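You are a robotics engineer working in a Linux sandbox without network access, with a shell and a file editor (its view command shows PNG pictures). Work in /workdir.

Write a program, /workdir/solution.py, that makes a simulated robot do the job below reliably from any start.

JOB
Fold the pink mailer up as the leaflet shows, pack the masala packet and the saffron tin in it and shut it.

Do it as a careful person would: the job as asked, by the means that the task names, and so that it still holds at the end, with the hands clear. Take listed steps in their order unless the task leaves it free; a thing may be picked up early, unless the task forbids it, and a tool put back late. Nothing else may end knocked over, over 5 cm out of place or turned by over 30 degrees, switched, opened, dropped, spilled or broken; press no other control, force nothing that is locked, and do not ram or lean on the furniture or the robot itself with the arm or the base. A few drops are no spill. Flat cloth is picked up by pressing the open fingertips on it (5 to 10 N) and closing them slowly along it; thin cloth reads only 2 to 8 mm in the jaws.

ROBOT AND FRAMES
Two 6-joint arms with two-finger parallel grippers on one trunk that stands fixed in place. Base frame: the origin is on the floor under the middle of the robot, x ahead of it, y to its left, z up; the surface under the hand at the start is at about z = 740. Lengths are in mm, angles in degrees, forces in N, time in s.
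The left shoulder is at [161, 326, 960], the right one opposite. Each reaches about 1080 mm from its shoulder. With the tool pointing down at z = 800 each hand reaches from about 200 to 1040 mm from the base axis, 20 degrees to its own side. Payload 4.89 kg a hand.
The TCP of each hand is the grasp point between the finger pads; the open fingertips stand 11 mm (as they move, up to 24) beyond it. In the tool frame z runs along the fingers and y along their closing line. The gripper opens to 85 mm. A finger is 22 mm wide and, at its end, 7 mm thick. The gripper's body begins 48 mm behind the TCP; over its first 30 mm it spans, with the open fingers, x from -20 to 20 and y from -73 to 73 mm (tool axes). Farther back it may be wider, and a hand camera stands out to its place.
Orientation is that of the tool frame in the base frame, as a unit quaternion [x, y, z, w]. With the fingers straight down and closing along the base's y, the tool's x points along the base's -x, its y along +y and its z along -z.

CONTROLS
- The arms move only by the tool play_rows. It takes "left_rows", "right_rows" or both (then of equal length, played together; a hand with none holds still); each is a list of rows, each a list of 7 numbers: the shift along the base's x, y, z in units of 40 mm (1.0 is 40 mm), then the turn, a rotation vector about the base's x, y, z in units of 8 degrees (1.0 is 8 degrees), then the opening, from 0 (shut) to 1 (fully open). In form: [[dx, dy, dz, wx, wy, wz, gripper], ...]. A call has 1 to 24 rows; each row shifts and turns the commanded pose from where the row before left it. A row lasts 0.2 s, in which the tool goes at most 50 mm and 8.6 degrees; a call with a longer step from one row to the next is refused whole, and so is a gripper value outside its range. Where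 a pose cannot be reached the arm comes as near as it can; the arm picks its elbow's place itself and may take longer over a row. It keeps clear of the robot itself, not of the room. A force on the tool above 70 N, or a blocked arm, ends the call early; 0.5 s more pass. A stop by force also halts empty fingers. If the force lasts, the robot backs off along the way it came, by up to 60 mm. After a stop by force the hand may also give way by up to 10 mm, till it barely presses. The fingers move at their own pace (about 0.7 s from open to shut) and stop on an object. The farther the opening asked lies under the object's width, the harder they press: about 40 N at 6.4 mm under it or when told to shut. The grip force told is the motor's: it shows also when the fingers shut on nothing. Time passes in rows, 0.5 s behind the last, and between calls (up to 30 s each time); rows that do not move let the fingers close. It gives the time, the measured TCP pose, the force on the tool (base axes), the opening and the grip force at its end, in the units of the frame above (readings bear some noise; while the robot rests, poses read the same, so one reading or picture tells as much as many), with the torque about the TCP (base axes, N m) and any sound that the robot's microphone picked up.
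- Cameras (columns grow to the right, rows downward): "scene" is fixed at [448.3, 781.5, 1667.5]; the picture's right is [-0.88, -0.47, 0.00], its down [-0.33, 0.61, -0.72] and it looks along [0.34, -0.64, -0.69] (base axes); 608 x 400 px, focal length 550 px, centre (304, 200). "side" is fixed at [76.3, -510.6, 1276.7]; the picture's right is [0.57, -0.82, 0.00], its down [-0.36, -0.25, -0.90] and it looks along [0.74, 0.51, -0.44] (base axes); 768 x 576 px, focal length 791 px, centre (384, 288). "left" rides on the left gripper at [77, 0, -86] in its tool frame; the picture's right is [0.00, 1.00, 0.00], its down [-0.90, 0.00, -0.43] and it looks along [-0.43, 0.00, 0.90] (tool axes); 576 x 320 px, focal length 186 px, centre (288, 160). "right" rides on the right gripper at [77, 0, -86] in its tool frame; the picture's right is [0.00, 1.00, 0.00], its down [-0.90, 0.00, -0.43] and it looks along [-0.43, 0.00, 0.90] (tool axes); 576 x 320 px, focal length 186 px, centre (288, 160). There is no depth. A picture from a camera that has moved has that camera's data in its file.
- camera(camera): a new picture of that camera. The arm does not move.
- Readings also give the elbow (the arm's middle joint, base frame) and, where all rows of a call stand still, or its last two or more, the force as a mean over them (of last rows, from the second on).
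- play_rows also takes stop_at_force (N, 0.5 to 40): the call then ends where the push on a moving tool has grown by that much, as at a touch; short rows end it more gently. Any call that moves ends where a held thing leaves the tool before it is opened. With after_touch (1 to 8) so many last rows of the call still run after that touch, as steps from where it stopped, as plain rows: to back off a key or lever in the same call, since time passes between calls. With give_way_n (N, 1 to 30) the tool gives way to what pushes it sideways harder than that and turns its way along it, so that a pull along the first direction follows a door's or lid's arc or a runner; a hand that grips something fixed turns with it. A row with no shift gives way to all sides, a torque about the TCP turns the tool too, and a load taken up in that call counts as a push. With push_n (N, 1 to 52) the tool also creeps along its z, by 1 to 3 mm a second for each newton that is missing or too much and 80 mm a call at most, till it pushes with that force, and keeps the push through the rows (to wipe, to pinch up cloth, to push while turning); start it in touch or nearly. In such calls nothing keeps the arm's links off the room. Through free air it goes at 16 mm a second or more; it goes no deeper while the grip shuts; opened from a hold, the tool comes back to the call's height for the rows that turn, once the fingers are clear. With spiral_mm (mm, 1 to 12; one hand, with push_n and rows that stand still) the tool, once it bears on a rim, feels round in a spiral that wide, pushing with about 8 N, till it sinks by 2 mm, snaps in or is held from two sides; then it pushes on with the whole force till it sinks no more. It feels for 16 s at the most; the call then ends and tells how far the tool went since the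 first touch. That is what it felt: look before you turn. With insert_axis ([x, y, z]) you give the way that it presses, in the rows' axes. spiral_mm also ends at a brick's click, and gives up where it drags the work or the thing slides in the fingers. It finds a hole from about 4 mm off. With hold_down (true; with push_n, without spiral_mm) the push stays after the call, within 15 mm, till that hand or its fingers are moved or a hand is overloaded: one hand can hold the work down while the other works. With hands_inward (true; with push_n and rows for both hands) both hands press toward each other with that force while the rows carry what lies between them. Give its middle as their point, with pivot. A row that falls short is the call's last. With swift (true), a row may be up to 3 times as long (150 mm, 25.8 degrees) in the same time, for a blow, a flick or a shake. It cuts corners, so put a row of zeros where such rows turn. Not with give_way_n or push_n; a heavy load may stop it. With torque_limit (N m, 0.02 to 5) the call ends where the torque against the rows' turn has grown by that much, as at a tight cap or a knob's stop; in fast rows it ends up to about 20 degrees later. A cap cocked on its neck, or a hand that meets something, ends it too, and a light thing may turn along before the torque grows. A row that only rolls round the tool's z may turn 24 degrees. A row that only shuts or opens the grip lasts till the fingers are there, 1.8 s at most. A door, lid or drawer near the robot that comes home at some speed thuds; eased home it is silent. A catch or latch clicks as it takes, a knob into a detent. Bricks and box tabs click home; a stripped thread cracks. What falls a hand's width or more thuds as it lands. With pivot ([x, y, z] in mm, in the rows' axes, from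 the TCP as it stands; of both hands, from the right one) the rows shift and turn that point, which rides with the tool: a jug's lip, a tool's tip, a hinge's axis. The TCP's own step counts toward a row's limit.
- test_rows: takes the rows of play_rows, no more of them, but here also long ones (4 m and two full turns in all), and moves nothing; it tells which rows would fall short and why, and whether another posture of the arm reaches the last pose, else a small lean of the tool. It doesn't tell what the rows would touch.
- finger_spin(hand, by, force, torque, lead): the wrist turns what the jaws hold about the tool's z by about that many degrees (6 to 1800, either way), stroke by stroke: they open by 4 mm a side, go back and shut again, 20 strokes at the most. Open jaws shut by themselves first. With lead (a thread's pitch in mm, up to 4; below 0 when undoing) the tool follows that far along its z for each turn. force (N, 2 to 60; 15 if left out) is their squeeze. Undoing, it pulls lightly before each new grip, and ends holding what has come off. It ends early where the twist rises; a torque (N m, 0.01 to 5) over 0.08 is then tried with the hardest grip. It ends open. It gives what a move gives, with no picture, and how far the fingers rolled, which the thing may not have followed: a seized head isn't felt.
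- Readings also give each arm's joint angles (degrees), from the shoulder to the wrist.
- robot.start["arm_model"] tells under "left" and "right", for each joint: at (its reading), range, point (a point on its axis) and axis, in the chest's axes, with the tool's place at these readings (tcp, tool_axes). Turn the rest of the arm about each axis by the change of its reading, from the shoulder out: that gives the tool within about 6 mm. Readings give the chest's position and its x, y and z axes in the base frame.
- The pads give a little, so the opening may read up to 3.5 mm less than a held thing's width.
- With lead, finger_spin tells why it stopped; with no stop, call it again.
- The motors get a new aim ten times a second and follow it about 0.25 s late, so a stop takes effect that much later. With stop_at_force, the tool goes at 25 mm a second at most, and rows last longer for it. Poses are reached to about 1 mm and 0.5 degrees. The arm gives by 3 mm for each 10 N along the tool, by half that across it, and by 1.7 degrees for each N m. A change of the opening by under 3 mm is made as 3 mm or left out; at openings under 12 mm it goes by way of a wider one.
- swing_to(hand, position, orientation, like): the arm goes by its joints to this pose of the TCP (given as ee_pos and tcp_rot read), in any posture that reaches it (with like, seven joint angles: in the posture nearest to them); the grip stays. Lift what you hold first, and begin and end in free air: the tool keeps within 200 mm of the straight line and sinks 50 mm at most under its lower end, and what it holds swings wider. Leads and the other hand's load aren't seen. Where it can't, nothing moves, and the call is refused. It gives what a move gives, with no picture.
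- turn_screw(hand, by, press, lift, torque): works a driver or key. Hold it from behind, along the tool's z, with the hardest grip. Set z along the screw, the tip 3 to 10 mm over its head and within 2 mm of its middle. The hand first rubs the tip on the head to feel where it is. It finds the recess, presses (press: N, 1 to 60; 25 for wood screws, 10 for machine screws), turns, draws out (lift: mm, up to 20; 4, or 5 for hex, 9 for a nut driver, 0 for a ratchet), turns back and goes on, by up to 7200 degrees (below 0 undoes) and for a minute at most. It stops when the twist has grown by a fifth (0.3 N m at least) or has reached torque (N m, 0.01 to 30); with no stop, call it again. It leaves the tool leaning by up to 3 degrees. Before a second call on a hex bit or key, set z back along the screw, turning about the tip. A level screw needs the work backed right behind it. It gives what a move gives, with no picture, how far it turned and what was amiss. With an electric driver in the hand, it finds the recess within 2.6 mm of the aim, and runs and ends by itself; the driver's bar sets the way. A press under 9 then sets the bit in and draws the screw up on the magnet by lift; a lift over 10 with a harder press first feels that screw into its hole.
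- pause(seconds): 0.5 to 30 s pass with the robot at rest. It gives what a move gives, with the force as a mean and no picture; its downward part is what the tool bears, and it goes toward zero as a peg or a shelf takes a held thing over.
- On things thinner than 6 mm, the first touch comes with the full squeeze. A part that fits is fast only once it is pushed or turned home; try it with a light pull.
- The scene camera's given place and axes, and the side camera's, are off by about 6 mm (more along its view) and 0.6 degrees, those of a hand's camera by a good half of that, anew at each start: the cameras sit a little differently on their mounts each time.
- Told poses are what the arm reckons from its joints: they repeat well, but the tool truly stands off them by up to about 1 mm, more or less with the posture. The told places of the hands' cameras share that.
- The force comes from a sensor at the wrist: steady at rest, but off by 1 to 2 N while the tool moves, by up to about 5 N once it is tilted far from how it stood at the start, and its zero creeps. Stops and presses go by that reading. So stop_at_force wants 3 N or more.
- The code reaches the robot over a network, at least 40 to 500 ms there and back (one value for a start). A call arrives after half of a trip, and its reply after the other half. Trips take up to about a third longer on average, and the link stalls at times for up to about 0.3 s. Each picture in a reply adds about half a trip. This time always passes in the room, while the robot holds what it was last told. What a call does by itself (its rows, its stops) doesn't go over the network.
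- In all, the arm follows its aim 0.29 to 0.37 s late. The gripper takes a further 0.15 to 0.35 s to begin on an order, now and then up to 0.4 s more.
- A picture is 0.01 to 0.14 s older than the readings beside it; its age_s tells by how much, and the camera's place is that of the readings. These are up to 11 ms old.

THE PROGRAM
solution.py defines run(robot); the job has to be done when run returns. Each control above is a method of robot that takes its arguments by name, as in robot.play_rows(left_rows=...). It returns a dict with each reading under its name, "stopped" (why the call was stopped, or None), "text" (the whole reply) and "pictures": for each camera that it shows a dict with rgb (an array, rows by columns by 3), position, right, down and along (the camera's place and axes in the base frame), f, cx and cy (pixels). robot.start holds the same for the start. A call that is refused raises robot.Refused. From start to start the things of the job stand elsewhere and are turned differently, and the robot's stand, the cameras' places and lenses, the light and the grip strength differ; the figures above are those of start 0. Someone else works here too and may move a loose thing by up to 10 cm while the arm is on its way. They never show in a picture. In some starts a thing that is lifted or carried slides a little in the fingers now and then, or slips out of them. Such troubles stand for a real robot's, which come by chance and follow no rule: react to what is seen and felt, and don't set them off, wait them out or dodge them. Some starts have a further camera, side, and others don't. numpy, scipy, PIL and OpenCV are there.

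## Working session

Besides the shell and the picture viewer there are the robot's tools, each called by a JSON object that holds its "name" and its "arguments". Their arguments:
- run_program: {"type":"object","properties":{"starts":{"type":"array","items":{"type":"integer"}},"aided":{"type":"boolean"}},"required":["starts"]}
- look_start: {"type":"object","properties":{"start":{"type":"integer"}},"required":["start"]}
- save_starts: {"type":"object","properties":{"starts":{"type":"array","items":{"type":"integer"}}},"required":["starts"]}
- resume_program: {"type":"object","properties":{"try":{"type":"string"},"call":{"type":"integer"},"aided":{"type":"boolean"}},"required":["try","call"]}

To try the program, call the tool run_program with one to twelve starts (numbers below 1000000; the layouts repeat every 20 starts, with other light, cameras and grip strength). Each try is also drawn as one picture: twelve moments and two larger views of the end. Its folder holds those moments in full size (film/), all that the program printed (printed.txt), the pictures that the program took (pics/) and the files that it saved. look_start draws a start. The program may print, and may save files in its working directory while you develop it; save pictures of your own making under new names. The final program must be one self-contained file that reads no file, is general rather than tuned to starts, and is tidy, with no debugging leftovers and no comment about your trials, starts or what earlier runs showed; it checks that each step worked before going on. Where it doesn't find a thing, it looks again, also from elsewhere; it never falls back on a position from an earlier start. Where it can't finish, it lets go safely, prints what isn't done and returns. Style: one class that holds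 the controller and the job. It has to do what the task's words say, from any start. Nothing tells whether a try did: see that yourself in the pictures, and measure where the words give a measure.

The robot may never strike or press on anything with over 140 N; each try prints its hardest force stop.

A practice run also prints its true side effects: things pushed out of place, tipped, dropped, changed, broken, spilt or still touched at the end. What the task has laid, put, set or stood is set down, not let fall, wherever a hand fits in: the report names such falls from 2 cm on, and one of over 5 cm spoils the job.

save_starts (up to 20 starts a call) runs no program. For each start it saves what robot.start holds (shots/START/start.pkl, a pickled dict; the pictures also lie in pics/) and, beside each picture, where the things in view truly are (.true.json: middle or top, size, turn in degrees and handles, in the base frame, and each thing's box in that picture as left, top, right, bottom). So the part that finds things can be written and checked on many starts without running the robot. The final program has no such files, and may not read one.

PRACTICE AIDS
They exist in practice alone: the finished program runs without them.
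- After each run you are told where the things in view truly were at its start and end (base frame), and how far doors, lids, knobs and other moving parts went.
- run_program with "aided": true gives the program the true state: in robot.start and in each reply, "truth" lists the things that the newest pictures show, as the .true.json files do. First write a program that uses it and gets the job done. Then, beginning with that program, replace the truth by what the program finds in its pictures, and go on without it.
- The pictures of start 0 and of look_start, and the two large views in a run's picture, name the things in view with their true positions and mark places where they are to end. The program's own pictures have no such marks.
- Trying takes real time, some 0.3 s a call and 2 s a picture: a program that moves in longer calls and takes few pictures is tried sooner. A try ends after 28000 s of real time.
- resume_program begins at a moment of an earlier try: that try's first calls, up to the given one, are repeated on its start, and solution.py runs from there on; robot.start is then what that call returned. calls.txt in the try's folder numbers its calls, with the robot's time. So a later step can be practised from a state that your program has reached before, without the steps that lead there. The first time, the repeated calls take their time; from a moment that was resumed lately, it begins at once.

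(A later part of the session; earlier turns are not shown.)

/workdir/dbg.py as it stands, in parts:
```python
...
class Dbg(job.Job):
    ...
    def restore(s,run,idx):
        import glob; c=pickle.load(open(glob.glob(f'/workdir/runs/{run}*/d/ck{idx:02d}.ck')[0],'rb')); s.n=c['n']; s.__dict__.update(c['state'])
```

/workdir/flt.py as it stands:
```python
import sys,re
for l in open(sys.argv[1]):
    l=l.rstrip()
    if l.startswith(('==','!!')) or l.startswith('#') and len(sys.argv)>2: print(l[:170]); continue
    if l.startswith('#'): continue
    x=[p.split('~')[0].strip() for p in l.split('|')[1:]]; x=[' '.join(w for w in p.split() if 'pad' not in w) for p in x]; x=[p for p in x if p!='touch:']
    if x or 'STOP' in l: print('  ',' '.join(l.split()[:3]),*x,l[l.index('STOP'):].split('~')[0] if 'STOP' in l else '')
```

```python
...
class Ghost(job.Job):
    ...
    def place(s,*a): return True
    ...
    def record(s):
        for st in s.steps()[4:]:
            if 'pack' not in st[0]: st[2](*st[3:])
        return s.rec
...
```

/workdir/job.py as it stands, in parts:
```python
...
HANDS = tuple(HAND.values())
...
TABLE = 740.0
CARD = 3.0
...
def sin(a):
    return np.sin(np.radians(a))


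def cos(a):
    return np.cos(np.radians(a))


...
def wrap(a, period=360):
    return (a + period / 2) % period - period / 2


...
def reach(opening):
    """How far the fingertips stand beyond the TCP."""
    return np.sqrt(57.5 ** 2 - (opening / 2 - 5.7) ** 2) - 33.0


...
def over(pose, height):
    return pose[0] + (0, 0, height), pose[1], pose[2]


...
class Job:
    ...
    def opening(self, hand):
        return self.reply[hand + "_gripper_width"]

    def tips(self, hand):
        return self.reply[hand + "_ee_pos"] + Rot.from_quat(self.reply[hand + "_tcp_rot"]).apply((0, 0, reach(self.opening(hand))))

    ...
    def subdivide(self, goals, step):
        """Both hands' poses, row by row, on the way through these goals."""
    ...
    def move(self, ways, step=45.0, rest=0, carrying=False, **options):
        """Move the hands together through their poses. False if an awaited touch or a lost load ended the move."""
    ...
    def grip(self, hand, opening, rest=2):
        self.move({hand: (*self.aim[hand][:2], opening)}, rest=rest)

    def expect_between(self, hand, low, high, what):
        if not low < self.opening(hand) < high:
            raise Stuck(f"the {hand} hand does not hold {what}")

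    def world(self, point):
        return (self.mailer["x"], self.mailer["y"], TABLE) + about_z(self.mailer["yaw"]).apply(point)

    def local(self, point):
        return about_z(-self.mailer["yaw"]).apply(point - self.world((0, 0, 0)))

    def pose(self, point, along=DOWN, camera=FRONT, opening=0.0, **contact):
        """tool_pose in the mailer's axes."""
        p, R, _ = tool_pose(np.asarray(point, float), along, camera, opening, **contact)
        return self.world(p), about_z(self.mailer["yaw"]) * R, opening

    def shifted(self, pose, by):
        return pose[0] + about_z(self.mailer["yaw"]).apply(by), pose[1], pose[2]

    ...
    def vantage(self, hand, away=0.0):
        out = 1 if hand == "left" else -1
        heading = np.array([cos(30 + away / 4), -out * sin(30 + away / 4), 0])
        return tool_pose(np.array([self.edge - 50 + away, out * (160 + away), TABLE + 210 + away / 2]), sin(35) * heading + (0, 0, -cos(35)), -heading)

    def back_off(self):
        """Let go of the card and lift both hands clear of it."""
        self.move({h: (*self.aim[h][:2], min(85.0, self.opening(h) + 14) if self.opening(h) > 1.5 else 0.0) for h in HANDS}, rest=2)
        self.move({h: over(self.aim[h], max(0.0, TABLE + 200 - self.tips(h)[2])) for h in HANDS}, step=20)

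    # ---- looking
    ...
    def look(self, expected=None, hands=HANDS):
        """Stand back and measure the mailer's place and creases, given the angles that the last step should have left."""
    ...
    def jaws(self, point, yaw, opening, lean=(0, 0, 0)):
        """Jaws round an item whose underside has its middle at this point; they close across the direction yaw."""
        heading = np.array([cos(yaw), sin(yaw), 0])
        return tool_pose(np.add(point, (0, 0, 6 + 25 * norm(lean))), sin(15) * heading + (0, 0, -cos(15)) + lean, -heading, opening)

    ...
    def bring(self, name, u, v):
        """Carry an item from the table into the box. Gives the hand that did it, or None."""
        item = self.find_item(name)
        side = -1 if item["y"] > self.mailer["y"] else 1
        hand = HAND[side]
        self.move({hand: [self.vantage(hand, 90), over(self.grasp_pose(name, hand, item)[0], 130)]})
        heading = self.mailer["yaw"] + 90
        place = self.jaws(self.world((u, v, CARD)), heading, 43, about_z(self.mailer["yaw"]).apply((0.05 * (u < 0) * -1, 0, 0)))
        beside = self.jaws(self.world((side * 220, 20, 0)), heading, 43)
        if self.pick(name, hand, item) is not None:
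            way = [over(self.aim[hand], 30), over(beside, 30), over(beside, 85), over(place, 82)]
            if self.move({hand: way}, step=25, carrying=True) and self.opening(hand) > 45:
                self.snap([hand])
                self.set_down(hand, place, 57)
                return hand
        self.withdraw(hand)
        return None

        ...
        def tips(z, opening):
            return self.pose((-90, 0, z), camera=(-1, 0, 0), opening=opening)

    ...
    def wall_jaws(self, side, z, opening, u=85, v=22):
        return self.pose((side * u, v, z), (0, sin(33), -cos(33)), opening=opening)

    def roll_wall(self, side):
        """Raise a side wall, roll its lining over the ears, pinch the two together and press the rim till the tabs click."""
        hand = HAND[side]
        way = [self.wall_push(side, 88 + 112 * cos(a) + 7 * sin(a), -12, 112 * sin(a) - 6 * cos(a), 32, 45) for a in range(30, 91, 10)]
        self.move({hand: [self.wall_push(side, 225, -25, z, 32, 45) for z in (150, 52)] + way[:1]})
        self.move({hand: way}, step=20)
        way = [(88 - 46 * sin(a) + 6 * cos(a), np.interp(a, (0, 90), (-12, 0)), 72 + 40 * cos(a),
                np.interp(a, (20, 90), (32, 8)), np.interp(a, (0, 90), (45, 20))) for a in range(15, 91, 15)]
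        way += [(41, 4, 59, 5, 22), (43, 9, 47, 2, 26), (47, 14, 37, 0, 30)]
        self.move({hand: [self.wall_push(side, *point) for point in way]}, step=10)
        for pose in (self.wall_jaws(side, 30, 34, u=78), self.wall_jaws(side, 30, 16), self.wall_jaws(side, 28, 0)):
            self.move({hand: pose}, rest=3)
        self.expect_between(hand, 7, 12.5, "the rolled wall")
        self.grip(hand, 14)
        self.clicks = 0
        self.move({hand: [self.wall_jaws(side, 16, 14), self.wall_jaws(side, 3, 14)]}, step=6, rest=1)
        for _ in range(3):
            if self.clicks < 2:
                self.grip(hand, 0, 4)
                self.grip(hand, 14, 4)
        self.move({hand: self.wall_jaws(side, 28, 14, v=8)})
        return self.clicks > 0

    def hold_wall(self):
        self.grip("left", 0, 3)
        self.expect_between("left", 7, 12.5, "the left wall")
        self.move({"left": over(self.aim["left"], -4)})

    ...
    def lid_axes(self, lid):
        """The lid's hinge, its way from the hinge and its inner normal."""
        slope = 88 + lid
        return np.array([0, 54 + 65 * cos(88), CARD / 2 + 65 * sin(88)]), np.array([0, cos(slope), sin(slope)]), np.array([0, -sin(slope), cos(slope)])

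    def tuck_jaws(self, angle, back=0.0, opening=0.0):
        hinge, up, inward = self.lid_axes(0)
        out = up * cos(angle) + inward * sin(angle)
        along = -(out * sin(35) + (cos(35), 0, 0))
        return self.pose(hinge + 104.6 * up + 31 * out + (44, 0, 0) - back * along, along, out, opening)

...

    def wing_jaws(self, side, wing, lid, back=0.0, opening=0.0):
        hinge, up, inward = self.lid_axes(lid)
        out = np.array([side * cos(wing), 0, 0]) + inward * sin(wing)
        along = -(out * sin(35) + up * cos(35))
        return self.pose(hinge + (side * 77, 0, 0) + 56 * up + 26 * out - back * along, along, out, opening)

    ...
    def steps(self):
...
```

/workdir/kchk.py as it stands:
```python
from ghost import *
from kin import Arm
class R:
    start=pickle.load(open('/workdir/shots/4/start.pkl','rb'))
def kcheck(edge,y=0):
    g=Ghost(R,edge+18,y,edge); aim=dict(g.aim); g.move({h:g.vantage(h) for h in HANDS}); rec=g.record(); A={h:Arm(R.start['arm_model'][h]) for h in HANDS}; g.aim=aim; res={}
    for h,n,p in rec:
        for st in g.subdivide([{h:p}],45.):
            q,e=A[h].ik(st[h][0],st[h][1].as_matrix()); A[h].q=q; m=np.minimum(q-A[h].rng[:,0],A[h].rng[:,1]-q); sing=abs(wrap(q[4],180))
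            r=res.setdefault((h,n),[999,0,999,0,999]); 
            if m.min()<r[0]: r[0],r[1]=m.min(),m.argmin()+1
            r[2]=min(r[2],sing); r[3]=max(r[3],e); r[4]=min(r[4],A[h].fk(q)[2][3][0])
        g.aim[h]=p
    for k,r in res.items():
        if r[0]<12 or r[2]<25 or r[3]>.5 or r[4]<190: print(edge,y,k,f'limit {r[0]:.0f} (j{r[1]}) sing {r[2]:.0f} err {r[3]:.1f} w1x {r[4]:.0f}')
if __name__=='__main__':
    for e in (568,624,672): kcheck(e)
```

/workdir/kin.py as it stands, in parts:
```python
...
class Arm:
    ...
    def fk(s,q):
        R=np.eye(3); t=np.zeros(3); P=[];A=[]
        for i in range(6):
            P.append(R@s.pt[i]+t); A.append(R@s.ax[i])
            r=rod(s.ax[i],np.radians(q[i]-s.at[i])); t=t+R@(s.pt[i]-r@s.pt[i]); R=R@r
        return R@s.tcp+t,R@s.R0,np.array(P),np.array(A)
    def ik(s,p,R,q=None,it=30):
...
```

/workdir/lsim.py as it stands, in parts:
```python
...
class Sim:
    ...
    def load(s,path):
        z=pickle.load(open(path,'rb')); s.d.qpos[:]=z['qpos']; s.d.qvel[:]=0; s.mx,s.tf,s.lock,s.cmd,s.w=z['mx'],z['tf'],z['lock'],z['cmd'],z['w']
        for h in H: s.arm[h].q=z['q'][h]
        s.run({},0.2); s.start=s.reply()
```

```bash
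cd /workdir && sed -n '/== 11/,$p' runs/030_start22/log.txt | cut -c1-200 | grep -v " bring \| pick \| withdraw \| look \| peek "
```

```text
== 11 roll the side walls in call 166 t=295 real 233
  167 t=300 square_walls L(-90,-3,153) F(-0,-1,1) w85.1 R(84,8,130) F(1,-0,-0) w31.9 ~ Lfrea=81 Lbaea=78 Lwa=44 Rfrea=81 Rbaea=80 Rwa=45
  168 t=302 square_walls L(-91,-3,79) F(-0,-2,2) w85.1 R(84,8,105) F(1,-0,-0) w31.9 ~ Lfrea=81 Lbaea=78 Lwa=44 Rfrea=81 Rbaea=80 Rwa=45
  169 t=303 square_walls L(-91,-2,64) F(-0,-1,8) w87.8 ~ Lfrea=81 Lbaea=78 Lwa=44 Rfrea=81 Rbaea=80 Rwa=45
  170 t=304 square_walls L(-90,-1,58) F(0,-2,6) w64.2 ~ Lfrea=82 Lbaea=79 Lwa=44 Rfrea=81 Rbaea=80 Rwa=45
  171 t=307 square_walls L(-90,-2,53) F(0,-1,8) w47.5 ~ Lfrea=82 Lbaea=79 Lwa=38 Rfrea=81 Rbaea=80 Rwa=42
  172 t=308 square_walls L(-90,-2,48) F(-0,-1,9) w25.1 ~ Lfrea=82 Lbaea=79 Lwa=28 Rfrea=84 Rbaea=82 Rwa=40
  173 t=310 square_walls L(-90,-2,50) F(0,-0,7) w35.7 ~ Lfrea=82 Lbaea=79 Lwa=33 Rfrea=81 Rbaea=80 Rwa=40
  174 t=312 square_walls L(-90,-2,50) F(0,-1,7) w36.1 R(84,8,22) F(1,-0,0) w31.9 ~ FR=86 Lfrea=82 Lbaea=78 Lwa=33 Rfrea=81 Rbaea=80 Rwa=37
  175 t=314 square_walls L(-90,-2,50) F(-0,-0,7) w35.7 R(84,8,22) F(0,-0,-0) w3.0 ~ FR=86 Lfrea=82 Lbaea=78 Lwa=33 Rfrea=89 Rbaea=89 Rwa=37
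  176 t=316 square_walls L(-90,-2,157) F(-1,-0,1) w32.7 ~ FR=86 BA=84 Rfrea=90 Rbaea=90 Rwa=37
  177 t=318 square_walls R(84,55,22) F(1,-5,10) w2.7 ~ FR=86 BA=84 Lfrea=81 Rfrea=90 Rbaea=90 Rwa=37
#181 (1.3s) look16 in 69.2 y 0.8 yaw -89.8 err(0.7,-0.2,0.2) FR=100/86 BA=84/84 Lfrea=88/81 Lbaea=76/78 Lwa=32 Rfrea=79/90 Rbaea=76/90 Rwa=36/37
  182 t=326 roll_wall L(-213,-4,43) F(2,-4,0) w49.8 R(85,9,21) F(-0,-4,10) w2.7 ~ FR=86 BA=84 Lwa=36 Rfrea=90 Rbaea=90 Rwa=37
  183 t=328 roll_wall L(-120,-4,105) F(1,-4,0) w49.8 R(85,9,21) F(1,-4,10) w2.7 ~ FR=86 Lfrea=89 Lwa=86 Lri=3 Lli=3 Rfrea=90 Rbaea=90 Rwa=37
  184 t=332 roll_wall L(-75,10,41) F(2,-3,4) w50.2 R(85,9,21) F(1,-3,10) w2.7 ~ FR=86 Lfrea=90 Lbaea=90 Lwa=90 Lri=95 Lli=39 Rfrea=90 Rbaea=90 Rwa=37
  185 t=334 roll_wall L(-78,19,33) F(2,-3,5) w33.8 R(85,9,21) F(1,-2,9) w2.7 ~ BA=85 Lfrea=90 Lbaea=90 Lwa=90 Lri=95 Lli=57 Rfrea=89 Rbaea=89 Rwa=37
  186 t=336 roll_wall L(-83,18,33) F(7,-3,4) w20.1 R(84,9,21) F(-3,-1,9) w3.0 ~ BA=85 Lfrea=89 Lbaea=89 Lwa=89 Lri=88 Lli=78 Rfrea=88 Rbaea=88 Rwa=37
  187 t=338 roll_wall L(-86,19,33) F(-1,-4,8) w9.5 R(85,10,21) F(-1,0,8) w3.0 ~ FR=87 Lfrea=90 Lbaea=90 Lwa=90 Lri=70 Lli=110 Rfrea=88 Rbaea=89 Rwa=37
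  188 t=340 roll_wall L(-86,18,33) F(2,-3,1) w14.4 R(85,10,21) F(-1,-1,10) w3.0 ~ FR=87 Lfrea=90 Lbaea=90 Lwa=90 Lri=76 Lli=103 Rfrea=89 Rbaea=89 Rwa=37
  189 t=342 roll_wall L(-85,19,13) F(2,-2,17) w14.4 R(85,10,21) F(-2,0,8) w3.0 | heard: click, click ~ FR=87 BA=85 Lfrea=90 Lbaea=90 Lwa=90 Lri=86 Lli=93 Rfrea=89 Rbaea=89 Rwa=37
  190 t=343 roll_wall L(-85,5,30) F(1,-2,2) w14.4 R(84,10,21) F(-2,-1,8) w3.0 ~ FR=87 Lfrea=89 Lbaea=89 Lwa=90 Lri=86 Lli=93 Rfrea=89 Rbaea=89 Rwa=37
  191 t=345 hold_wall L(-85,5,30) F(0,-4,1) w9.5 R(85,10,20) F(-1,-1,8) w2.7 ~ FR=87 Lfrea=90 Lbaea=90 Lwa=90 Lri=86 Lli=94 Rfrea=89 Rbaea=89 Rwa=37
  192 t=346 hold_wall L(-85,5,30) F(-2,-4,9) w9.5 R(85,10,20) F(-0,-0,8) w2.7 ~ FR=87 Lfrea=90 Lbaea=90 Lwa=90 Lri=86 Lli=94 Rfrea=89 Rbaea=90 Rwa=37
  193 t=349 let_go L(-85,5,30) F(0,-2,6) w9.5 R(85,10,21) F(0,-0,-0) w23.9 ~ FR=87 Lfrea=90 Lbaea=90 Lwa=90 Lri=86 Lli=94 Rfrea=81 Rbaea=80 Rwa=37
  194 t=350 let_go L(-85,5,30) F(1,-1,7) w9.5 R(85,9,147) F(-0,-0,-1) w23.9 ~ FR=87 BA=86 Lfrea=90 Lbaea=90 Lwa=90 Lri=86 Lli=94
#198 (1.2s) look17 in 73.2 y -0.7 yaw -89.7 err(1.7,-0.7,0.3) FR=88/87 BA=87/86 Lfrea=88/90 Lbaea=80/90 Lwa=90/90 Lri=89/86 Lli=92/94 Rfrea=79/81 Rbaea=76/80 Rwa=36
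  199 t=358 roll_wall L(-87,2,30) F(0,-2,4) w9.5 R(213,-2,41) F(2,-1,1) w49.8 ~ FR=87 BA=87 Lfrea=90 Lbaea=90 Lwa=90 Lri=86 Lli=94 Rwa=38
  200 t=360 roll_wall L(-87,2,30) F(0,-4,9) w9.5 R(119,-2,101) F(1,-1,-1) w49.8 ~ FR=87 Lfrea=90 Lbaea=90 Lwa=90 Lri=86 Lli=94 Rfrea=89 Rwa=86 Rri=3 Rli=3
  201 t=364 roll_wall L(-86,2,30) F(1,0,6) w9.5 R(75,13,38) F(-1,-1,2) w50.2 ~ BA=87 Lfrea=90 Lbaea=90 Lwa=90 Lri=86 Lli=94 Rfrea=90 Rbaea=90 Rwa=90 Rri=99 Rli=39
  202 t=366 roll_wall L(-86,2,30) F(2,-3,8) w9.5 R(77,22,30) F(-2,-1,-1) w34.6 ~ BA=87 Lfrea=90 Lbaea=90 Lwa=90 Lri=86 Lli=94 Rfrea=90 Rbaea=90 Rwa=90 Rri=98 Rli=55
  203 t=368 roll_wall L(-84,2,30) F(8,-1,7) w9.5 R(82,22,32) F(-7,-0,1) w18.6 ~ BA=87 Lfrea=90 Lbaea=90 Lwa=90 Lri=86 Lli=94 Rfrea=89 Rbaea=89 Rwa=89 Rri=83 Rli=84
  204 t=370 roll_wall L(-86,2,30) F(4,-1,6) w9.5 R(85,22,32) F(1,-1,8) w9.5 ~ FR=87 Lfrea=90 Lbaea=90 Lwa=90 Lri=86 Lli=94 Rfrea=90 Rbaea=90 Rwa=90 Rri=71 Rli=109
  205 t=372 roll_wall L(-86,2,30) F(3,-1,7) w9.5 R(85,22,32) F(-0,0,-0) w14.4 ~ FR=87 Lfrea=90 Lbaea=90 Lwa=90 Lri=86 Lli=94 Rfrea=90 Rbaea=90 Rwa=90 Rri=78 Rli=102
  206 t=374 roll_wall L(-86,2,30) F(3,-1,6) w9.5 R(83,21,12) F(-1,-4,20) w14.4 | heard: click, click ~ FR=89 BA=89 Lfrea=90 Lbaea=90 Lwa=90 Lri=86 Lli=94 Rfrea=90 Rbaea=90 Rwa=90 Rri=90 Rli=90
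  207 t=375 roll_wall L(-86,2,29) F(2,-4,6) w9.5 R(84,7,28) F(-0,0,-0) w14.4 ~ FR=89 Lfrea=90 Lbaea=90 Lwa=90 Lri=86 Lli=94 Rfrea=90 Rbaea=90 Rwa=90 Rri=90 Rli=90
  208 t=378 let_go L(-86,1,30) F(2,-3,2) w24.3 R(84,7,28) F(-0,1,-0) w24.3 ~ FR=89 Lfrea=90 Lbaea=90 Lwa=90 Lri=86 Lli=94 Rfrea=90 Rbaea=90 Rwa=90 Rri=90 Rli=90
  209 t=379 let_go L(-87,1,157) F(2,-3,1) w24.3 R(84,7,158) F(0,-0,-1) w24.3 ~ Lfrea=90 Lwa=90 Lri=86 Lli=94 Rfrea=90 Rwa=90 Rri=90 Rli=90
#214 (1.6s) look18 in 73.0 y -0.9 yaw -89.6 err(1.5,-0.9,0.4) FR=88/89 BA=89/89 Lfrea=88/90 Lbaea=84 Lwa=90/90 Lri=91/86 Lli=92/94 Rfrea=83/90 Rbaea=81/90 Rwa=89/90 Rri=87/90 Rli=92/90
== 12 pack the tin call 214 t=381 real 316
#217 pick19 saf true[430.4 168.3   9. ] 48 tilt 0 err(1.1,0.1,-0.0)
#223 bring20 saf true[13.3 20.4 98. ] 49 tilt 0 err(99.3,-0.4,-0.0)
  224 t=404 set_down R(14,24,23) F(1,-0,-1) w50.2 ~ FR=89 BA=89 Lfrea=90 Lwa=90 Lri=86 Lli=94 Rfrea=90 Rwa=90 Rri=90 Rli=90
  225 t=406 set_down R(14,23,6) F(0,0,0) w50.2 STOP stopped in row 5 (right hand): the force on the tool changed by as much as was asked; the commanded pose now lies on the row's line, as far along as
  226 t=408 set_down R(14,23,8) F(0,0,-0) w57.8 ~ FR=89 BA=89 Lfrea=90 Lwa=90 Lri=86 Lli=94 Rfrea=90 Rwa=90 Rri=90 Rli=90
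  227 t=409 set_down R(14,23,37) F(0,-0,-1) w57.8 ~ FR=89 BA=89 Lfrea=90 Lwa=90 Lri=86 Lli=94 Rfrea=90 Rwa=90 Rri=90 Rli=90
#229 peek21 saf true[14.3 19.4 12. ] 49 tilt 0 err(3.1,0.4,-0.0)
  230 t=413 pack_tin R(-30,26,100) F(0,0,-0) w0.0 ~ FR=89 BA=89 Lfrea=90 Lwa=90 Lri=86 Lli=94 Rri=90 Rli=90
  231 t=418 pack_tin R(2,26,110) F(0,-0,-1) w0.0 ~ FR=89 BA=89 Lwa=90 Lri=86 Lli=94 Rwa=90 Rri=90 Rli=90
#233 peek22 saf true[42.3 21.2 12. ] 51 tilt 0 err(3.2,-0.4,-0.0)
#238 (1.2s) look23 in 72.9 y -0.8 yaw -89.6 err(1.4,-0.8,0.4) FR=88/89 BA=89/89 Lfrea=88 Lbaea=85 Lwa=90/90 Lri=91/86 Lli=92/94 Rfrea=84 Rbaea=83 Rwa=89/90 Rri=87/90 Rli=92/90
== 13 pack the packet call 238 t=422 real 340
#241 pick24 mas true[-324.6  153.1    9. ] -30 tilt 0 err(-1.7,1.3,-0.0)
#246 bring25 mas true[-17.8   1.7 100. ] -0 tilt 3 err(53.7,7.2,89.8)
#246 bring25 saf true[70.3 15.1 12. ] 48 tilt 0 err(2.7,-2.8,-0.0)
  247 t=443 set_down L(-19,3,29) F(0,-1,8) w50.2 ~ FR=89 BA=89 Lwa=90 Lri=88 Lli=91 Rfrea=90 Rwa=90 Rri=90 Rli=90
  248 t=444 set_down L(-19,3,28) F(1,-2,3) w50.2 STOP stopped in row 2 (left hand): the force on the tool changed by as much as was asked; the commanded pose now lies on the row's line, as far along a
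  249 t=446 set_down L(-18,3,30) F(0,-2,2) w56.6 ~ FR=89 BA=89 Lwa=90 Lri=88 Lli=91 Rfrea=90 Rwa=90 Rri=90 Rli=90
  250 t=447 set_down L(-18,3,59) F(1,-2,1) w56.6 ~ FR=89 BA=89 Lwa=90 Lri=88 Lli=91 Rfrea=90 Rwa=90 Rri=90 Rli=90
#252 peek26 mas true[-21.8   1.8  12. ] 1 tilt 0 err(-2.6,0.1,0.7)
#252 peek26 saf true[63.3 15.1 12. ] 48 tilt 0 err(0.5,-1.3,-0.0)
#257 (1.3s) look27 in 68.8 y -19.1 yaw -91.9 err(2.3,-1.1,0.1) FR=88/89 BA=89/89 Lfrea=88 Lbaea=86 Lwa=90/90 Lri=91/88 Lli=92/91 Rfrea=85 Rbaea=84 Rwa=89/90 Rri=87/90 Rli=92/90
== 14 fold the tuck call 257 t=452 real 358
  258 t=457 crease_tuck L(-84,8,28) F(3,-2,2) w30.0 ~ FR=89 BA=89 Lwa=90 Lri=88 Lli=91 Rwa=90 Rri=90 Rli=90
  259 t=459 hold_wall L(-84,8,27) F(2,-3,1) w9.5 ~ FR=89 BA=89 Lwa=90 Lri=89 Lli=92 Rwa=90 Rri=90 Rli=90
  260 t=460 hold_wall L(-84,9,27) F(1,-3,8) w9.5 ~ FR=89 BA=89 Lwa=90 Lri=89 Lli=92 Rwa=90 Rri=90 Rli=90
  261 t=466 crease_tuck L(-84,9,27) F(3,-1,8) w9.5 R(44,61,201) F(1,-0,-1) w39.9 ~ FR=89 BA=89 Lwa=90 Lri=89 Lli=92 Rwa=90 Rri=90 Rli=90
  262 t=468 crease_tuck L(-84,9,27) F(2,-2,8) w9.5 R(43,61,200) F(0,-1,-1) w2.7 ~ FR=89 BA=89 LI=-2 Lwa=90 Lri=89 Lli=92 Rwa=90 Rri=90 Rli=90
  263 t=473 crease_tuck R(43,27,167) F(0,-2,-0) w3.0 | the right forearm leant on something, up to 51 N | stops so far: 1 STOP stopped in row 21 (right hand): the arm was blocked (forearm on something
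!!  Stuck stopped in row 21 (right hand): the arm was blocked (forearm on something outside); the commanded pose is now the measured one
  264 t=474 back_off L(-83,10,28) F(2,-2,1) w23.2 R(44,27,168) F(1,-2,2) w17.1 | the right forearm leant on something, up to 20 N | stops so far: 1 ~ FR=89 BA=89 TU=90 Lwa=90 Lri=88 Lli=92 Rwa=90 Rri=
  265 t=477 back_off L(-82,10,200) F(2,-2,2) w23.2 R(44,28,200) F(-0,-1,-1) w17.5 | stops so far: 1 ~ FR=89 BA=89 TU=63 Lwa=90 Lri=88 Lli=92 Rwa=90 Rri=90 Rli=90
#280 (7.3s) look28 in 68.8 y -19.1 yaw -91.9 err(-118.7,207.9,-151.9) FR=88/90 BA=89/90 TU=2/9 Lfrea=88 Lbaea=86 Lwa=90/90 Lri=91/87 Lli=92/93 Rfrea=85 Rbaea=84 Rwa=89/90 Rri=87/90 Rli=92/90
```

```bash
cd /workdir && for s in 25 31 22 24; do echo "--- $s"; python3 flt.py runs/030_start$s/log.txt 1 | sed -n '1,/== 11/p' | cut -c1-130 | sed 's/ L[a-z]*=.*//' | grep -v "^== \(7\|8\|10\)"; done
```

```text
--- 25
== 0 find the blank call 0 t=0 real 0
#14 survey1 in 236.4 y 127.1 yaw 175.5 err(-1.1,0.1,-0.5)
# edge 568.5 {'scene': [-1.6, 1.0, -0.7, 0.5, -0.0, -0.2], 'right': [-1.1, 3.3, 4.8, 0.2, -0.2, 0.0], 'left': [0.2, -0.4, -3.8, -0
== 1 clear the packet out of the way call 14 t=16 real 12
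#17 pick2 mas true[ 175.4 -202.8    9. ] 36 tilt 0 err(0.2,-0.5,-0.6)
   23 t=31 set_down STOP stopped in row 5 (left hand): the force on the tool changed by as much as was asked; the commanded pose n
#32 (0.3s) look3 in 236.1 y 126.7 yaw 175.6 err(-1.4,-0.3,-0.4)
!! check failed
== 2 clear the tin out of the way call 32 t=40 real 25
#35 pick4 saf true[151.1 283.2   9. ] -79 tilt 0 err(-1.7,1.7,-0.0)
   41 t=55 set_down STOP stopped in row 5 (right hand): the force on the tool changed by as much as was asked; the commanded pose 
#50 (0.3s) look5 in 236.1 y 126.8 yaw 175.5 err(-1.4,-0.2,-0.5)
!! check failed
== 3 lay the blank at the table's edge call 50 t=64 real 38
#59 (0.3s) look6 in 139.6 y 64.7 yaw 175.7 err(-1.9,0.7,-0.3)
#68 (0.3s) look7 in 83.0 y 30.3 yaw -106.2 err(-1.5,0.3,-0.2)
#77 (0.3s) look8 in 74.8 y -0.4 yaw -89.2 err(-1.7,0.6,-0.2)
== 4 crease the back wall call 77 t=103 real 69
#89 (0.9s) look9 in 76.2 y -0.8 yaw -89.1 err(-3.3,0.2,-0.1) BA=16/16
== 5 fold the back wall call 89 t=121 real 83
#102 (1.0s) look10 in 75.9 y -0.9 yaw -89.1 err(-1.6,0.1,-0.1) BA=62
== 6 fold the front wall call 102 t=150 real 108
#114 (0.9s) look11 in 79.1 y -2.1 yaw -87.8 err(-0.4,-0.1,0.2) FR=64/66 BA=61
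#128 (1.4s) look12 in 78.9 y -1.9 yaw -87.9 err(-0.6,0.1,0.1) FR=58/58 BA=55 Rfrea=81/81 Rbaea=75/77
#142 (1.3s) look13 in 79.1 y -1.8 yaw -87.9 err(-1.4,0.2,0.1) FR=58/58 BA=54
== 9 raise the left wall call 142 t=232 real 181
#151 (1.0s) look14 in 28.7 y -1.0 yaw -90.1 err(-1.8,1.0,-0.1) FR=57/58 BA=53
#163 (1.0s) look15 in 29.5 y -0.8 yaw -90.3 err(-1.0,0.2,-0.3) FR=57/58 BA=53
#175 (1.0s) look16 in 30.5 y -1.4 yaw -89.8 err(-1.0,0.6,0.2) FR=57/58 BA=53
== 11 roll the side walls in call 175 t=282 real 223
--- 31
== 0 find the blank call 0 t=0 real 0
#14 survey1 in 145.6 y -127.7 yaw 32.4 err(-0.9,0.3,0.4)
# edge 672.5 {'scene': [3.2, 5.7, -1.2, -0.3, -0.6, -0.2], 'right': [-1.9, -0.9, 3.1, -0.1, 0.3, -0.1], 'left': [-1.0, -3.0, 5.7, 
== 1 clear the packet out of the way call 14 t=16 real 12
#17 pick2 mas true[365.1 239.4   9. ] -76 tilt 0 err(-0.5,-0.7,0.1)
   23 t=32 set_down STOP stopped in row 5 (left hand): the force on the tool changed by as much as was asked; the commanded pose n
#32 (0.3s) look3 in 145.2 y -127.9 yaw 32.4 err(-1.3,0.1,0.4)
!! check failed
== 2 clear the tin out of the way call 32 t=42 real 24
#35 pick4 saf true[ -41.6 -247.3    9. ] 67 tilt 0 err(-1.3,-0.5,-0.0)
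   41 t=56 set_down STOP stopped in row 5 (right hand): the force on the tool changed by as much as was asked; the commanded pose 
#50 (0.3s) look5 in 145.3 y -127.8 yaw 32.4 err(-1.2,0.2,0.4)
!! check failed
== 3 lay the blank at the table's edge call 50 t=64 real 36
#59 (0.3s) look6 in 130.9 y -61.4 yaw -10.6 err(-1.6,-0.4,0.4)
#68 (0.3s) look7 in 107.1 y -58.8 yaw -36.3 err(-1.4,0.2,0.7)
#77 (0.3s) look8 in 74.2 y -25.7 yaw -70.3 err(-1.3,-0.7,0.7)
#86 (0.3s) look9 in 34.5 y -9.9 yaw -84.6 err(-1.0,-0.9,0.4)
#95 (0.3s) look10 in 21.9 y -2.0 yaw -88.8 err(-1.6,-1.0,0.2)
== 4 crease the back wall call 95 t=126 real 85
#107 (1.2s) look11 in 22.9 y -2.3 yaw -88.8 err(-3.6,-1.3,0.2) BA=16/16
== 5 fold the back wall call 107 t=143 real 100
#120 (1.1s) look12 in 22.8 y -2.1 yaw -88.5 err(-0.7,-1.1,0.5) BA=62
== 6 fold the front wall call 120 t=172 real 126
#132 (1.2s) look13 in 26.2 y -2.8 yaw -87.2 err(-0.3,-0.8,0.8) FR=66/66 BA=60
#146 (1.6s) look14 in 26.1 y -2.7 yaw -87.2 err(-0.4,-0.7,0.8) FR=57/58 BA=54 Rfrea=74/81 Rbaea=76/79
#160 (1.4s) look15 in 26.7 y -2.8 yaw -87.2 err(-0.8,-0.8,0.8) FR=58/59 BA=53
== 9 raise the left wall call 160 t=252 real 198
#169 (1.1s) look16 in 21.0 y -1.2 yaw -89.1 err(-0.5,-0.2,-0.1) FR=58 BA=53
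#181 (1.5s) look17 in 22.6 y -0.6 yaw -89.6 err(0.1,-0.6,0.4) FR=58 BA=54
#193 (1.3s) look18 in 23.4 y -1.2 yaw -89.0 err(-0.1,-0.2,0.0) FR=58 BA=53
== 11 roll the side walls in call 193 t=301 real 240
--- 22
== 0 find the blank call 0 t=0 real 0
#14 survey1 in 217.3 y -183.7 yaw -11.7 err(1.8,0.3,0.3)
# edge 570.5 {'scene': [0.5, -3.9, 8.1, 0.3, -0.1, -0.6], 'right': [-3.6, -5.1, 13.3, -0.5, 0.1, 0.0], 'left': [-2.3, -1.4, -0.6, 
== 1 clear the packet out of the way call 14 t=18 real 13
#17 pick2 mas true[-79.3 425.4   9. ] 33 tilt 0 err(-0.2,1.6,0.6)
   23 t=36 set_down STOP stopped in row 5 (left hand): the force on the tool changed by as much as was asked; the commanded pose n
#32 (0.3s) look3 in 216.7 y -183.6 yaw -11.7 err(1.2,0.4,0.3)
!! check failed
== 2 clear the tin out of the way call 32 t=45 real 26
== 3 lay the blank at the table's edge call 32 t=45 real 26
#41 (0.3s) look4 in 131.6 y -70.6 yaw -13.3 err(0.1,-0.6,-0.3)
#50 (0.3s) look5 in 62.9 y -7.1 yaw -84.8 err(0.4,-1.1,0.2)
#59 (0.3s) look6 in 71.5 y -0.2 yaw -89.0 err(1.0,-1.2,-0.0)
== 4 crease the back wall call 59 t=88 real 60
#71 (1.2s) look7 in 72.3 y -0.2 yaw -88.8 err(-1.2,-1.2,0.2) BA=16/17
== 5 fold the back wall call 71 t=108 real 75
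#84 (1.2s) look8 in 71.6 y 0.3 yaw -88.9 err(0.1,-0.7,0.1) BA=63
== 6 fold the front wall call 84 t=138 real 100
#96 (1.2s) look9 in 74.9 y -0.6 yaw -87.8 err(1.4,-0.6,0.2) FR=68/68 BA=62
#110 (1.4s) look10 in 74.9 y -0.6 yaw -87.9 err(1.4,-0.6,0.1) FR=60/60 BA=54 Rfrea=82/81 Rbaea=75/80
#124 (1.7s) look11 in 75.2 y -0.6 yaw -87.8 err(0.7,-0.6,0.2) FR=61/60 BA=55
== 9 raise the left wall call 124 t=226 real 176
#133 (1.2s) look12 in 30.4 y -1.0 yaw -90.0 err(0.9,-1.0,-0.0) FR=59/60 BA=55
#142 (1.2s) look13 in 20.8 y 0.2 yaw -90.2 err(1.3,-0.8,-0.2) FR=59 BA=55
#154 (1.1s) look14 in 21.3 y 0.3 yaw -90.5 err(0.8,-0.7,0.5) FR=59 BA=55
#166 (1.2s) look15 in 22.5 y -0.5 yaw -89.9 err(2.0,-1.5,0.1) FR=59 BA=55
== 11 roll the side walls in call 166 t=295 real 233
--- 24
== 0 find the blank call 0 t=0 real 0
#14 survey1 in 110.9 y -32.2 yaw -72.8 err(1.4,-1.2,0.2)
# edge 624.5 {'scene': [0.7, 2.6, -9.3, -0.4, 0.4, -0.7], 'right': [-1.1, 0.8, 6.4, -0.3, 1.0, -0.6], 'left': [-1.3, 1.8, -5.7, -0
== 1 clear the packet out of the way call 14 t=20 real 16
#17 pick2 mas true[-281.3  160.2    9. ] 69 tilt 0 err(0.4,-1.2,0.7)
   23 t=43 set_down STOP stopped in row 5 (left hand): the force on the tool changed by as much as was asked; the commanded pose n
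#32 (0.3s) look3 in 110.4 y -32.2 yaw -72.7 err(0.9,-1.2,0.3)
!! check failed
== 2 clear the tin out of the way call 32 t=54 real 33
== 3 lay the blank at the table's edge call 32 t=54 real 33
#41 (0.3s) look4 in 31.7 y -9.4 yaw -86.2 err(1.2,-1.4,0.8)
#50 (0.3s) look5 in 22.3 y -1.4 yaw -89.0 err(0.8,-1.4,1.0)
== 4 crease the back wall call 50 t=83 real 54
#62 (1.2s) look6 in 23.1 y -1.5 yaw -89.0 err(-1.4,-1.5,1.0) BA=17/17
== 5 fold the back wall call 62 t=106 real 71
#75 (1.3s) look7 in 22.5 y -1.6 yaw -88.9 err(1.0,-1.6,1.1) BA=65
== 6 fold the front wall call 75 t=140 real 99
#87 (1.4s) look8 in 25.9 y -2.8 yaw -87.4 err(1.4,-1.8,0.6) FR=70/70 BA=63
#101 (1.4s) look9 in 26.2 y -2.8 yaw -87.5 err(1.7,-1.8,0.5) FR=61/62 BA=56 Rfrea=79/78 Rbaea=79/82
#115 (1.3s) look10 in 26.8 y -2.5 yaw -87.3 err(1.3,-1.5,0.7) FR=61 BA=57
== 9 raise the left wall call 115 t=234 real 181
#124 (1.1s) look11 in 21.5 y -1.3 yaw -89.1 err(1.0,-1.3,0.9) FR=61 BA=57
#136 (1.1s) look12 in 22.5 y -1.1 yaw -89.5 err(2.0,-2.1,0.5) FR=61 BA=57
#148 (1.3s) look13 in 23.3 y -1.6 yaw -89.0 err(1.8,-1.6,1.0) FR=61 BA=58
== 11 roll the side walls in call 148 t=292 real 230
```

View /workdir/runs/030_start22/film.png

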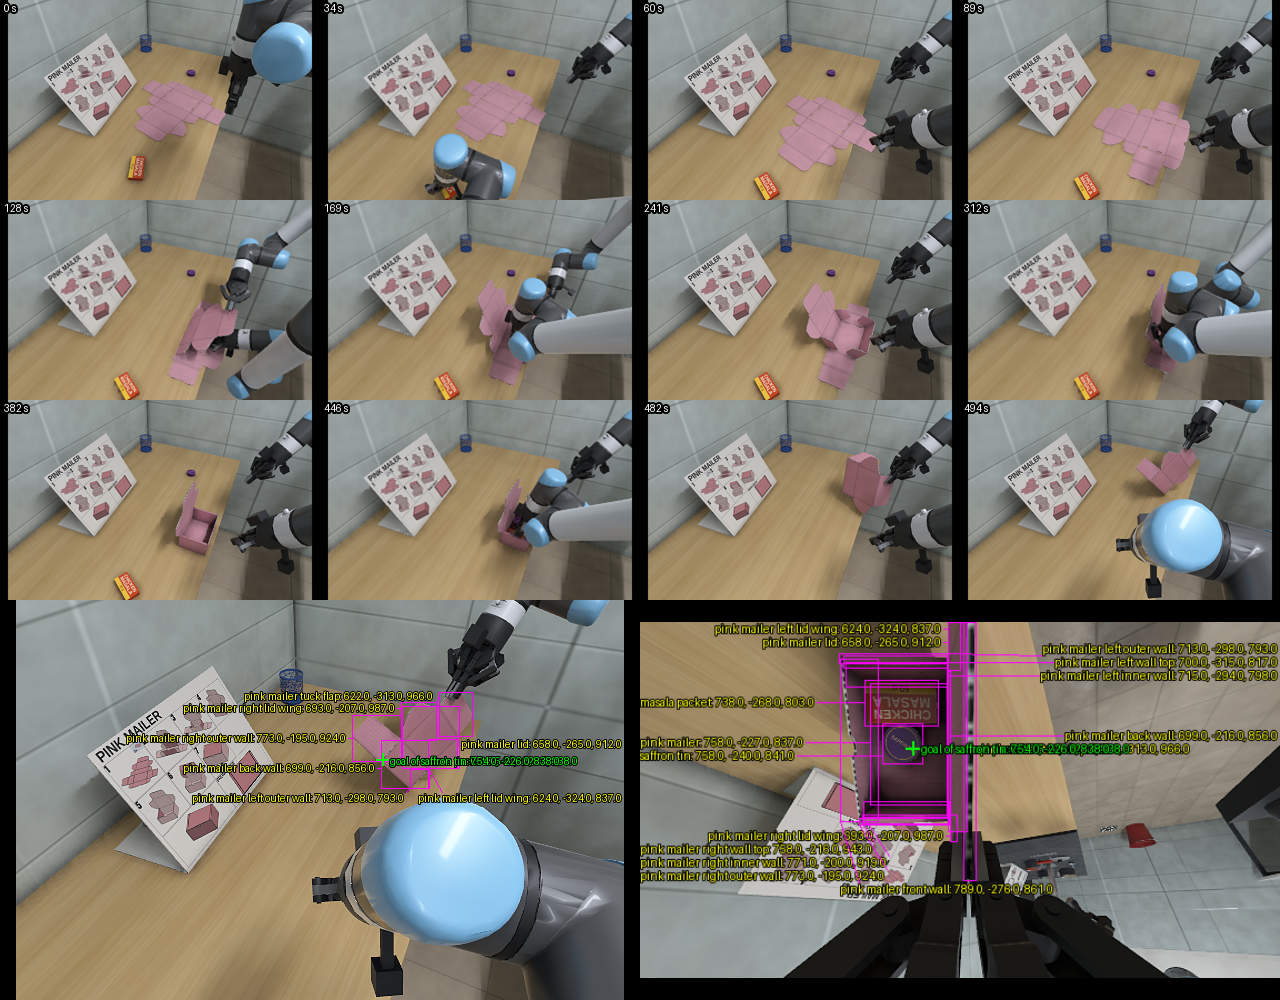

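```bash
cd /workdir && python3 - <<'E'
s=open('job.py').read()
a=s.index("        for pose in (self.wall_jaws(side, 30, 34, u=78)"); b=s.index("    def hold_wall")
s=s[:a]+'''        self.move({hand: self.wall_jaws(side, 27, 34, u=78)}, rest=2)
        self.clicks = 0
        for outward in (5, 7, 3, 9, 5):
            self.move({hand: self.wall_jaws(side, 20, 22, u=84)}, rest=2)
            self.grip(hand, 0, 4)
            if self.opening(hand) < 12.5:
                self.expect_between(hand, 7, 12.5, "the rolled wall")
                u = abs(self.local(self.tips(hand))[0]) + outward
                self.grip(hand, 15)
                self.move({hand: [self.wall_jaws(side, z, 15, u) for z in (19, 19, 2)]}, step=5, rest=1)
            if self.clicks:
                break
        self.move({hand: self.wall_jaws(side, 28, 15, v=8)})
        return self.clicks > 0

'''+s[b:]
a=s.index("    def tuck_jaws"); b=s.index("    def wing_jaws")
s=s[:a]+'''    def lid_jaws(self, back=0.0, opening=0.0):
        hinge, up, _ = self.lid_axes(self.mailer["lid"])
        along = (sin(55), 0, 0) - up * cos(55)
        return self.pose(hinge + (-62, 0, 0) + 66 * up - back * along, along, (-1, 0, 0), opening)

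    def tuck_push(self, angle):
        hinge, up, inward = self.lid_axes(self.mailer["lid"])
        out, normal = up * cos(angle) + inward * sin(angle), inward * cos(angle) - up * sin(angle)
        return self.pose(hinge + 104.6 * up + 42 * out - CARD / 2 * normal, (-sin(15), 0, -cos(15)), toward=normal)

    def crease_tuck(self):
        """The left hand pinches the lid, and the right one pushes the tuck over."""
        behind = self.tuck_push(-25)
        self.move({"left": self.lid_jaws(110, 40), "right": over(behind, 60)})
        self.move({"left": self.lid_jaws(0, 40), "right": behind}, step=25)
        self.grip("left", 0, 3)
        self.expect_between("left", 1.5, 5, "the lid")
        self.move({"right": [self.tuck_push(a) for a in range(-10, 121, 10)]}, step=10)
        self.move({"right": [self.tuck_push(a) for a in range(100, 19, -20)] + [over(behind, 40)]})
        self.grip("left", 36)
        self.move({"left": self.lid_jaws(110, 36)})
        self.look({"tuck": 56})
        return self.mailer["tuck"] > 35

'''+s[b:]
s=s.replace('''        beside = self.jaws(self.world((side * 220, 20, 0)), heading, 43)
''','''        beside = self.jaws(self.world((side * 220, -10, 0)), heading, 43)
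''').replace("over(beside, 85), over(place, 82)]","over(beside, 85), self.shifted(place, (0, -10 - v, 82)), over(place, 82)]")
s=s.replace('''        self.move({h: over(self.aim[h], max(0.0, TABLE + 200 - self.tips(h)[2])) for h in HANDS}, step=20)
''','''        self.move({h: (p - R.apply((0, 0, 70)), R, opening) for h, (p, R, opening) in self.aim.items()}, step=20)
        self.move({h: over(self.aim[h], max(0.0, TABLE + 200 - self.tips(h)[2])) for h in HANDS}, step=20)
''')
open('job.py','w').write(s)
E
cat ghost.py kin.py
```

```text
from dbg import *
class Ghost(job.Job):
    def __init__(s,robot,x,y,edge):
        super().__init__(robot); s.rec=[]; s.edge=edge; s.mailer=dict(x=x,y=y,yaw=-90.,tipped=0,**FLAT)
    def move(s,ways,*a,**k):
        fr=sys._getframe(1)
        while fr.f_code.co_name in('move','grip','lift','hold'): fr=fr.f_back
        for h,w in ways.items():
            w=w if isinstance(w,list) else [w]
            for p in w: s.rec.append((h,fr.f_code.co_name,p))
            s.aim[h]=w[-1]
        s.clicks=1; return True
    def look(s,expected=None,hands=HANDS):
        s.move({h:s.vantage(h) for h in hands}); s.mailer.update(expected or {})
    def place(s,*a): return True
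    def expect_between(s,*a): pass
    def record(s):
        for st in s.steps()[4:]:
            if 'pack' not in st[0]: st[2](*st[3:])
        return s.rec
def probe(d,hand,poses):
    last=d.aim[hand]; rows=[]
    for p in poses:
        rows.append([*((p[0]-last[0])/40).tolist(),*((p[1]*last[1].inv()).as_rotvec(degrees=True)/8).tolist(),float(p[2]/85)]); last=p
    try: return d.raw.test_rows(**{hand+'_rows':rows})['text']
    except d.raw.Refused as e: return 'refused '+str(e)
def check(d,x,y,edge):
    g=Ghost(d.raw,x,y,edge); rec=g.record(); d.log('ghost',x,y,edge)
    for hand in HANDS:
        L=[(n,p) for h,n,p in rec if h==hand]; groups=[]
        for n,p in L:
            if groups and groups[-1][0]==n and len(groups[-1][1])<20: groups[-1][1].append(p)
            else: groups.append((n,[p]))
        for n,ps in groups:
            t=probe(d,hand,ps)
            if 'short' in t or 'refused' in t: d.log(' ',hand,n,len(ps),t[:420].replace('\n',' '))
import numpy as np, pickle
from scipy.spatial.transform import Rotation as Rot
def rod(a,t):
    K=np.array([[0,-a[2],a[1]],[a[2],0,-a[0]],[-a[1],a[0],0]]); return np.eye(3)+np.sin(t)*K+(1-np.cos(t))*K@K
class Arm:
    def __init__(s,m):
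        k=[0,1,3,4,5,6]; o=np.array([0,0,960.])
        s.at=np.array(m['at'])[k]; s.rng=np.array(m['range'])[k]; s.pt=np.array(m['point'])[k]+o
        s.ax=np.array(m['axis'])[k]; s.ax/=np.linalg.norm(s.ax,axis=1)[:,None]
        s.tcp=np.array(m['tcp'])+o; s.R0=Rot.from_matrix(np.array(m['tool_axes']).T).as_matrix(); s.q=s.at.copy()
    def fk(s,q):
        R=np.eye(3); t=np.zeros(3); P=[];A=[]
        for i in range(6):
            P.append(R@s.pt[i]+t); A.append(R@s.ax[i])
            r=rod(s.ax[i],np.radians(q[i]-s.at[i])); t=t+R@(s.pt[i]-r@s.pt[i]); R=R@r
        return R@s.tcp+t,R@s.R0,np.array(P),np.array(A)
    def ik(s,p,R,q=None,it=30):
        q=(s.q if q is None else q).copy()
        for _ in range(it):
            t,Rt,P,A=s.fk(q); e=np.r_[p-t,200*Rot.from_matrix(R@Rt.T).as_rotvec()]
            if np.linalg.norm(e)<0.05: break
            J=np.vstack([np.cross(A,t-P).T,200*A.T])
            dq=np.degrees(np.linalg.solve(J.T@J+25*np.eye(6),J.T@e)); dq*=min(1,15/np.abs(dq).max())
            q=np.clip(q+dq,s.rng[:,0],s.rng[:,1])
        return q,np.linalg.norm(e)
    def caps(s,q=None):
        t,R,P,A=s.fk(s.q if q is None else q); z=R[:,2]
        w=t-242*z; d=P[4]-P[3]; d/=np.linalg.norm(d); e=w-P[4]; e/=np.linalg.norm(e)
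        return [('upper',P[1],P[2]+(P[1]-s.pt[0]*[1,1,0]-[0,0,960])*0.95,55),('fore',P[2],P[3],42),('w1',P[3]-10*d,P[3]+120*d,42),('w2',P[4]-10*e,w,42),('w3',w-20*z,w+100*z,40)]
```

```bash
cd /workdir && python3 - <<'E'
s=open('ghost.py').read()
s=s.replace("    def place(s,*a): return True\n","    def place(s,slack=1,nearest=TRUNK_ROOM): s.mailer['x']=s.edge+np.clip(nearest-s.edge,20,75); return True\n    def confirm(s,*a,**k): pass\n    def opening(s,h): return 10.\n    def tips(s,h): p,R,o=s.aim[h]; return p+R.apply((0,0,reach(o)))\n")
s=s.replace("    def record(s):\n        for st in s.steps()[4:]:\n","    def record(s,first=4):\n        for st in s.steps()[first:]:\n")
open('ghost.py','w').write(s)
open('kchk.py','w').write('''from ghost import *
from kin import Arm
class R:
    start=pickle.load(open('/workdir/shots/4/start.pkl','rb'))
def kcheck(edge,y=0,inset=18,yaw=-90,first=4):
    g=Ghost(R,edge+inset,y,edge); g.mailer['yaw']=yaw; aim=dict(g.aim); g.move({h:g.vantage(h) for h in HANDS}); rec=g.record(first); A={h:Arm(R.start['arm_model'][h]) for h in HANDS}; g.aim=aim; res={}
    for h,n,p in rec:
        for st in g.subdivide([{h:p}],45.):
            q,e=A[h].ik(st[h][0],st[h][1].as_matrix()); A[h].q=q; m=np.minimum(q-A[h].rng[:,0],A[h].rng[:,1]-q); sing=abs(wrap(q[4],180))
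            r=res.setdefault((h,n),[999,0,999,0,999,999]); 
            if m.min()<r[0]: r[0],r[1]=m.min(),m.argmin()+1
            w=A[h].fk(q)[2][3]
            r[2]=min(r[2],sing); r[3]=max(r[3],e); r[4]=min(r[4],w[0]); r[5]=min(r[5],np.hypot(max(0,edge-w[0]),max(0,w[2]-740)))
        g.aim[h]=p
    for k,r in res.items():
        if r[0]<12 or r[2]<20 or r[3]>.5 or r[4]<190 or r[5]<100: print(edge,y,inset,yaw,k,f'limit {r[0]:.0f} (j{r[1]}) sing {r[2]:.0f} err {r[3]:.1f} w1x {r[4]:.0f} table {r[5]:.0f}')
if __name__=='__main__':
    for e in (568,624,672): kcheck(e)
    print('offsets')
    for e,y,i,yaw in ((568,100,70,-90),(568,-100,70,-90),(672,100,140,-90),(672,-100,140,-90),(672,0,170,-90),(624,0,70,-65),(624,0,70,-115)): kcheck(e,y,i,yaw,11)
''')
E
python3 kchk.py
```

```text
offsets
672 100 140 -90 ('right', 'look') limit 0 (j4) sing 77 err 720.4 w1x 172 table 340
672 100 140 -90 ('right', 'crease_tuck') limit 0 (j3) sing 73 err 739.9 w1x 330 table 0
672 100 140 -90 ('right', 'fold_wings') limit 0 (j4) sing 55 err 663.0 w1x 193 table 168
672 100 140 -90 ('right', 'leave_wing') limit 0 (j4) sing 58 err 354.5 w1x 447 table 168
672 100 140 -90 ('right', 'tuck_in') limit 0 (j4) sing 63 err 834.8 w1x 157 table 257
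672 100 140 -90 ('right', 'press_lid') limit 0 (j4) sing 82 err 688.7 w1x 185 table 385
672 -100 140 -90 ('right', 'crease_tuck') limit 0 (j3) sing 75 err 34.1 w1x 475 table 407
672 0 170 -90 ('right', 'look') limit 0 (j4) sing 77 err 720.4 w1x 172 table 339
672 0 170 -90 ('right', 'crease_tuck') limit 0 (j3) sing 74 err 744.8 w1x 314 table 0
672 0 170 -90 ('right', 'fold_wings') limit 0 (j4) sing 54 err 686.6 w1x 191 table 160
672 0 170 -90 ('right', 'leave_wing') limit 0 (j4) sing 67 err 338.6 w1x 455 table 160
672 0 170 -90 ('right', 'tuck_in') limit 0 (j4) sing 72 err 841.5 w1x 161 table 255
672 0 170 -90 ('right', 'press_lid') limit 0 (j4) sing 82 err 681.2 w1x 189 table 392
```

```bash
cd /workdir && cat > solution.py <<'E'
import sys; sys.path.insert(0,'/workdir')
from dbg import *
def run(robot):
    st=re.search(r'start(\d+)',os.getcwd()).group(1); cfg=eval(open('/workdir/resume.cfg').read()).get(int(st))
    d=Dbg(robot)
    if cfg and robot.start['t']>0: d.restore(f'{cfg[0]:03d}_start{st}',cfg[1]); d.run(first=cfg[1])
    else: d.run()
E
echo "{22:(30,13),25:(30,11),24:(30,11),31:(30,11)}" > resume.cfg
```

```text
(no output)
```

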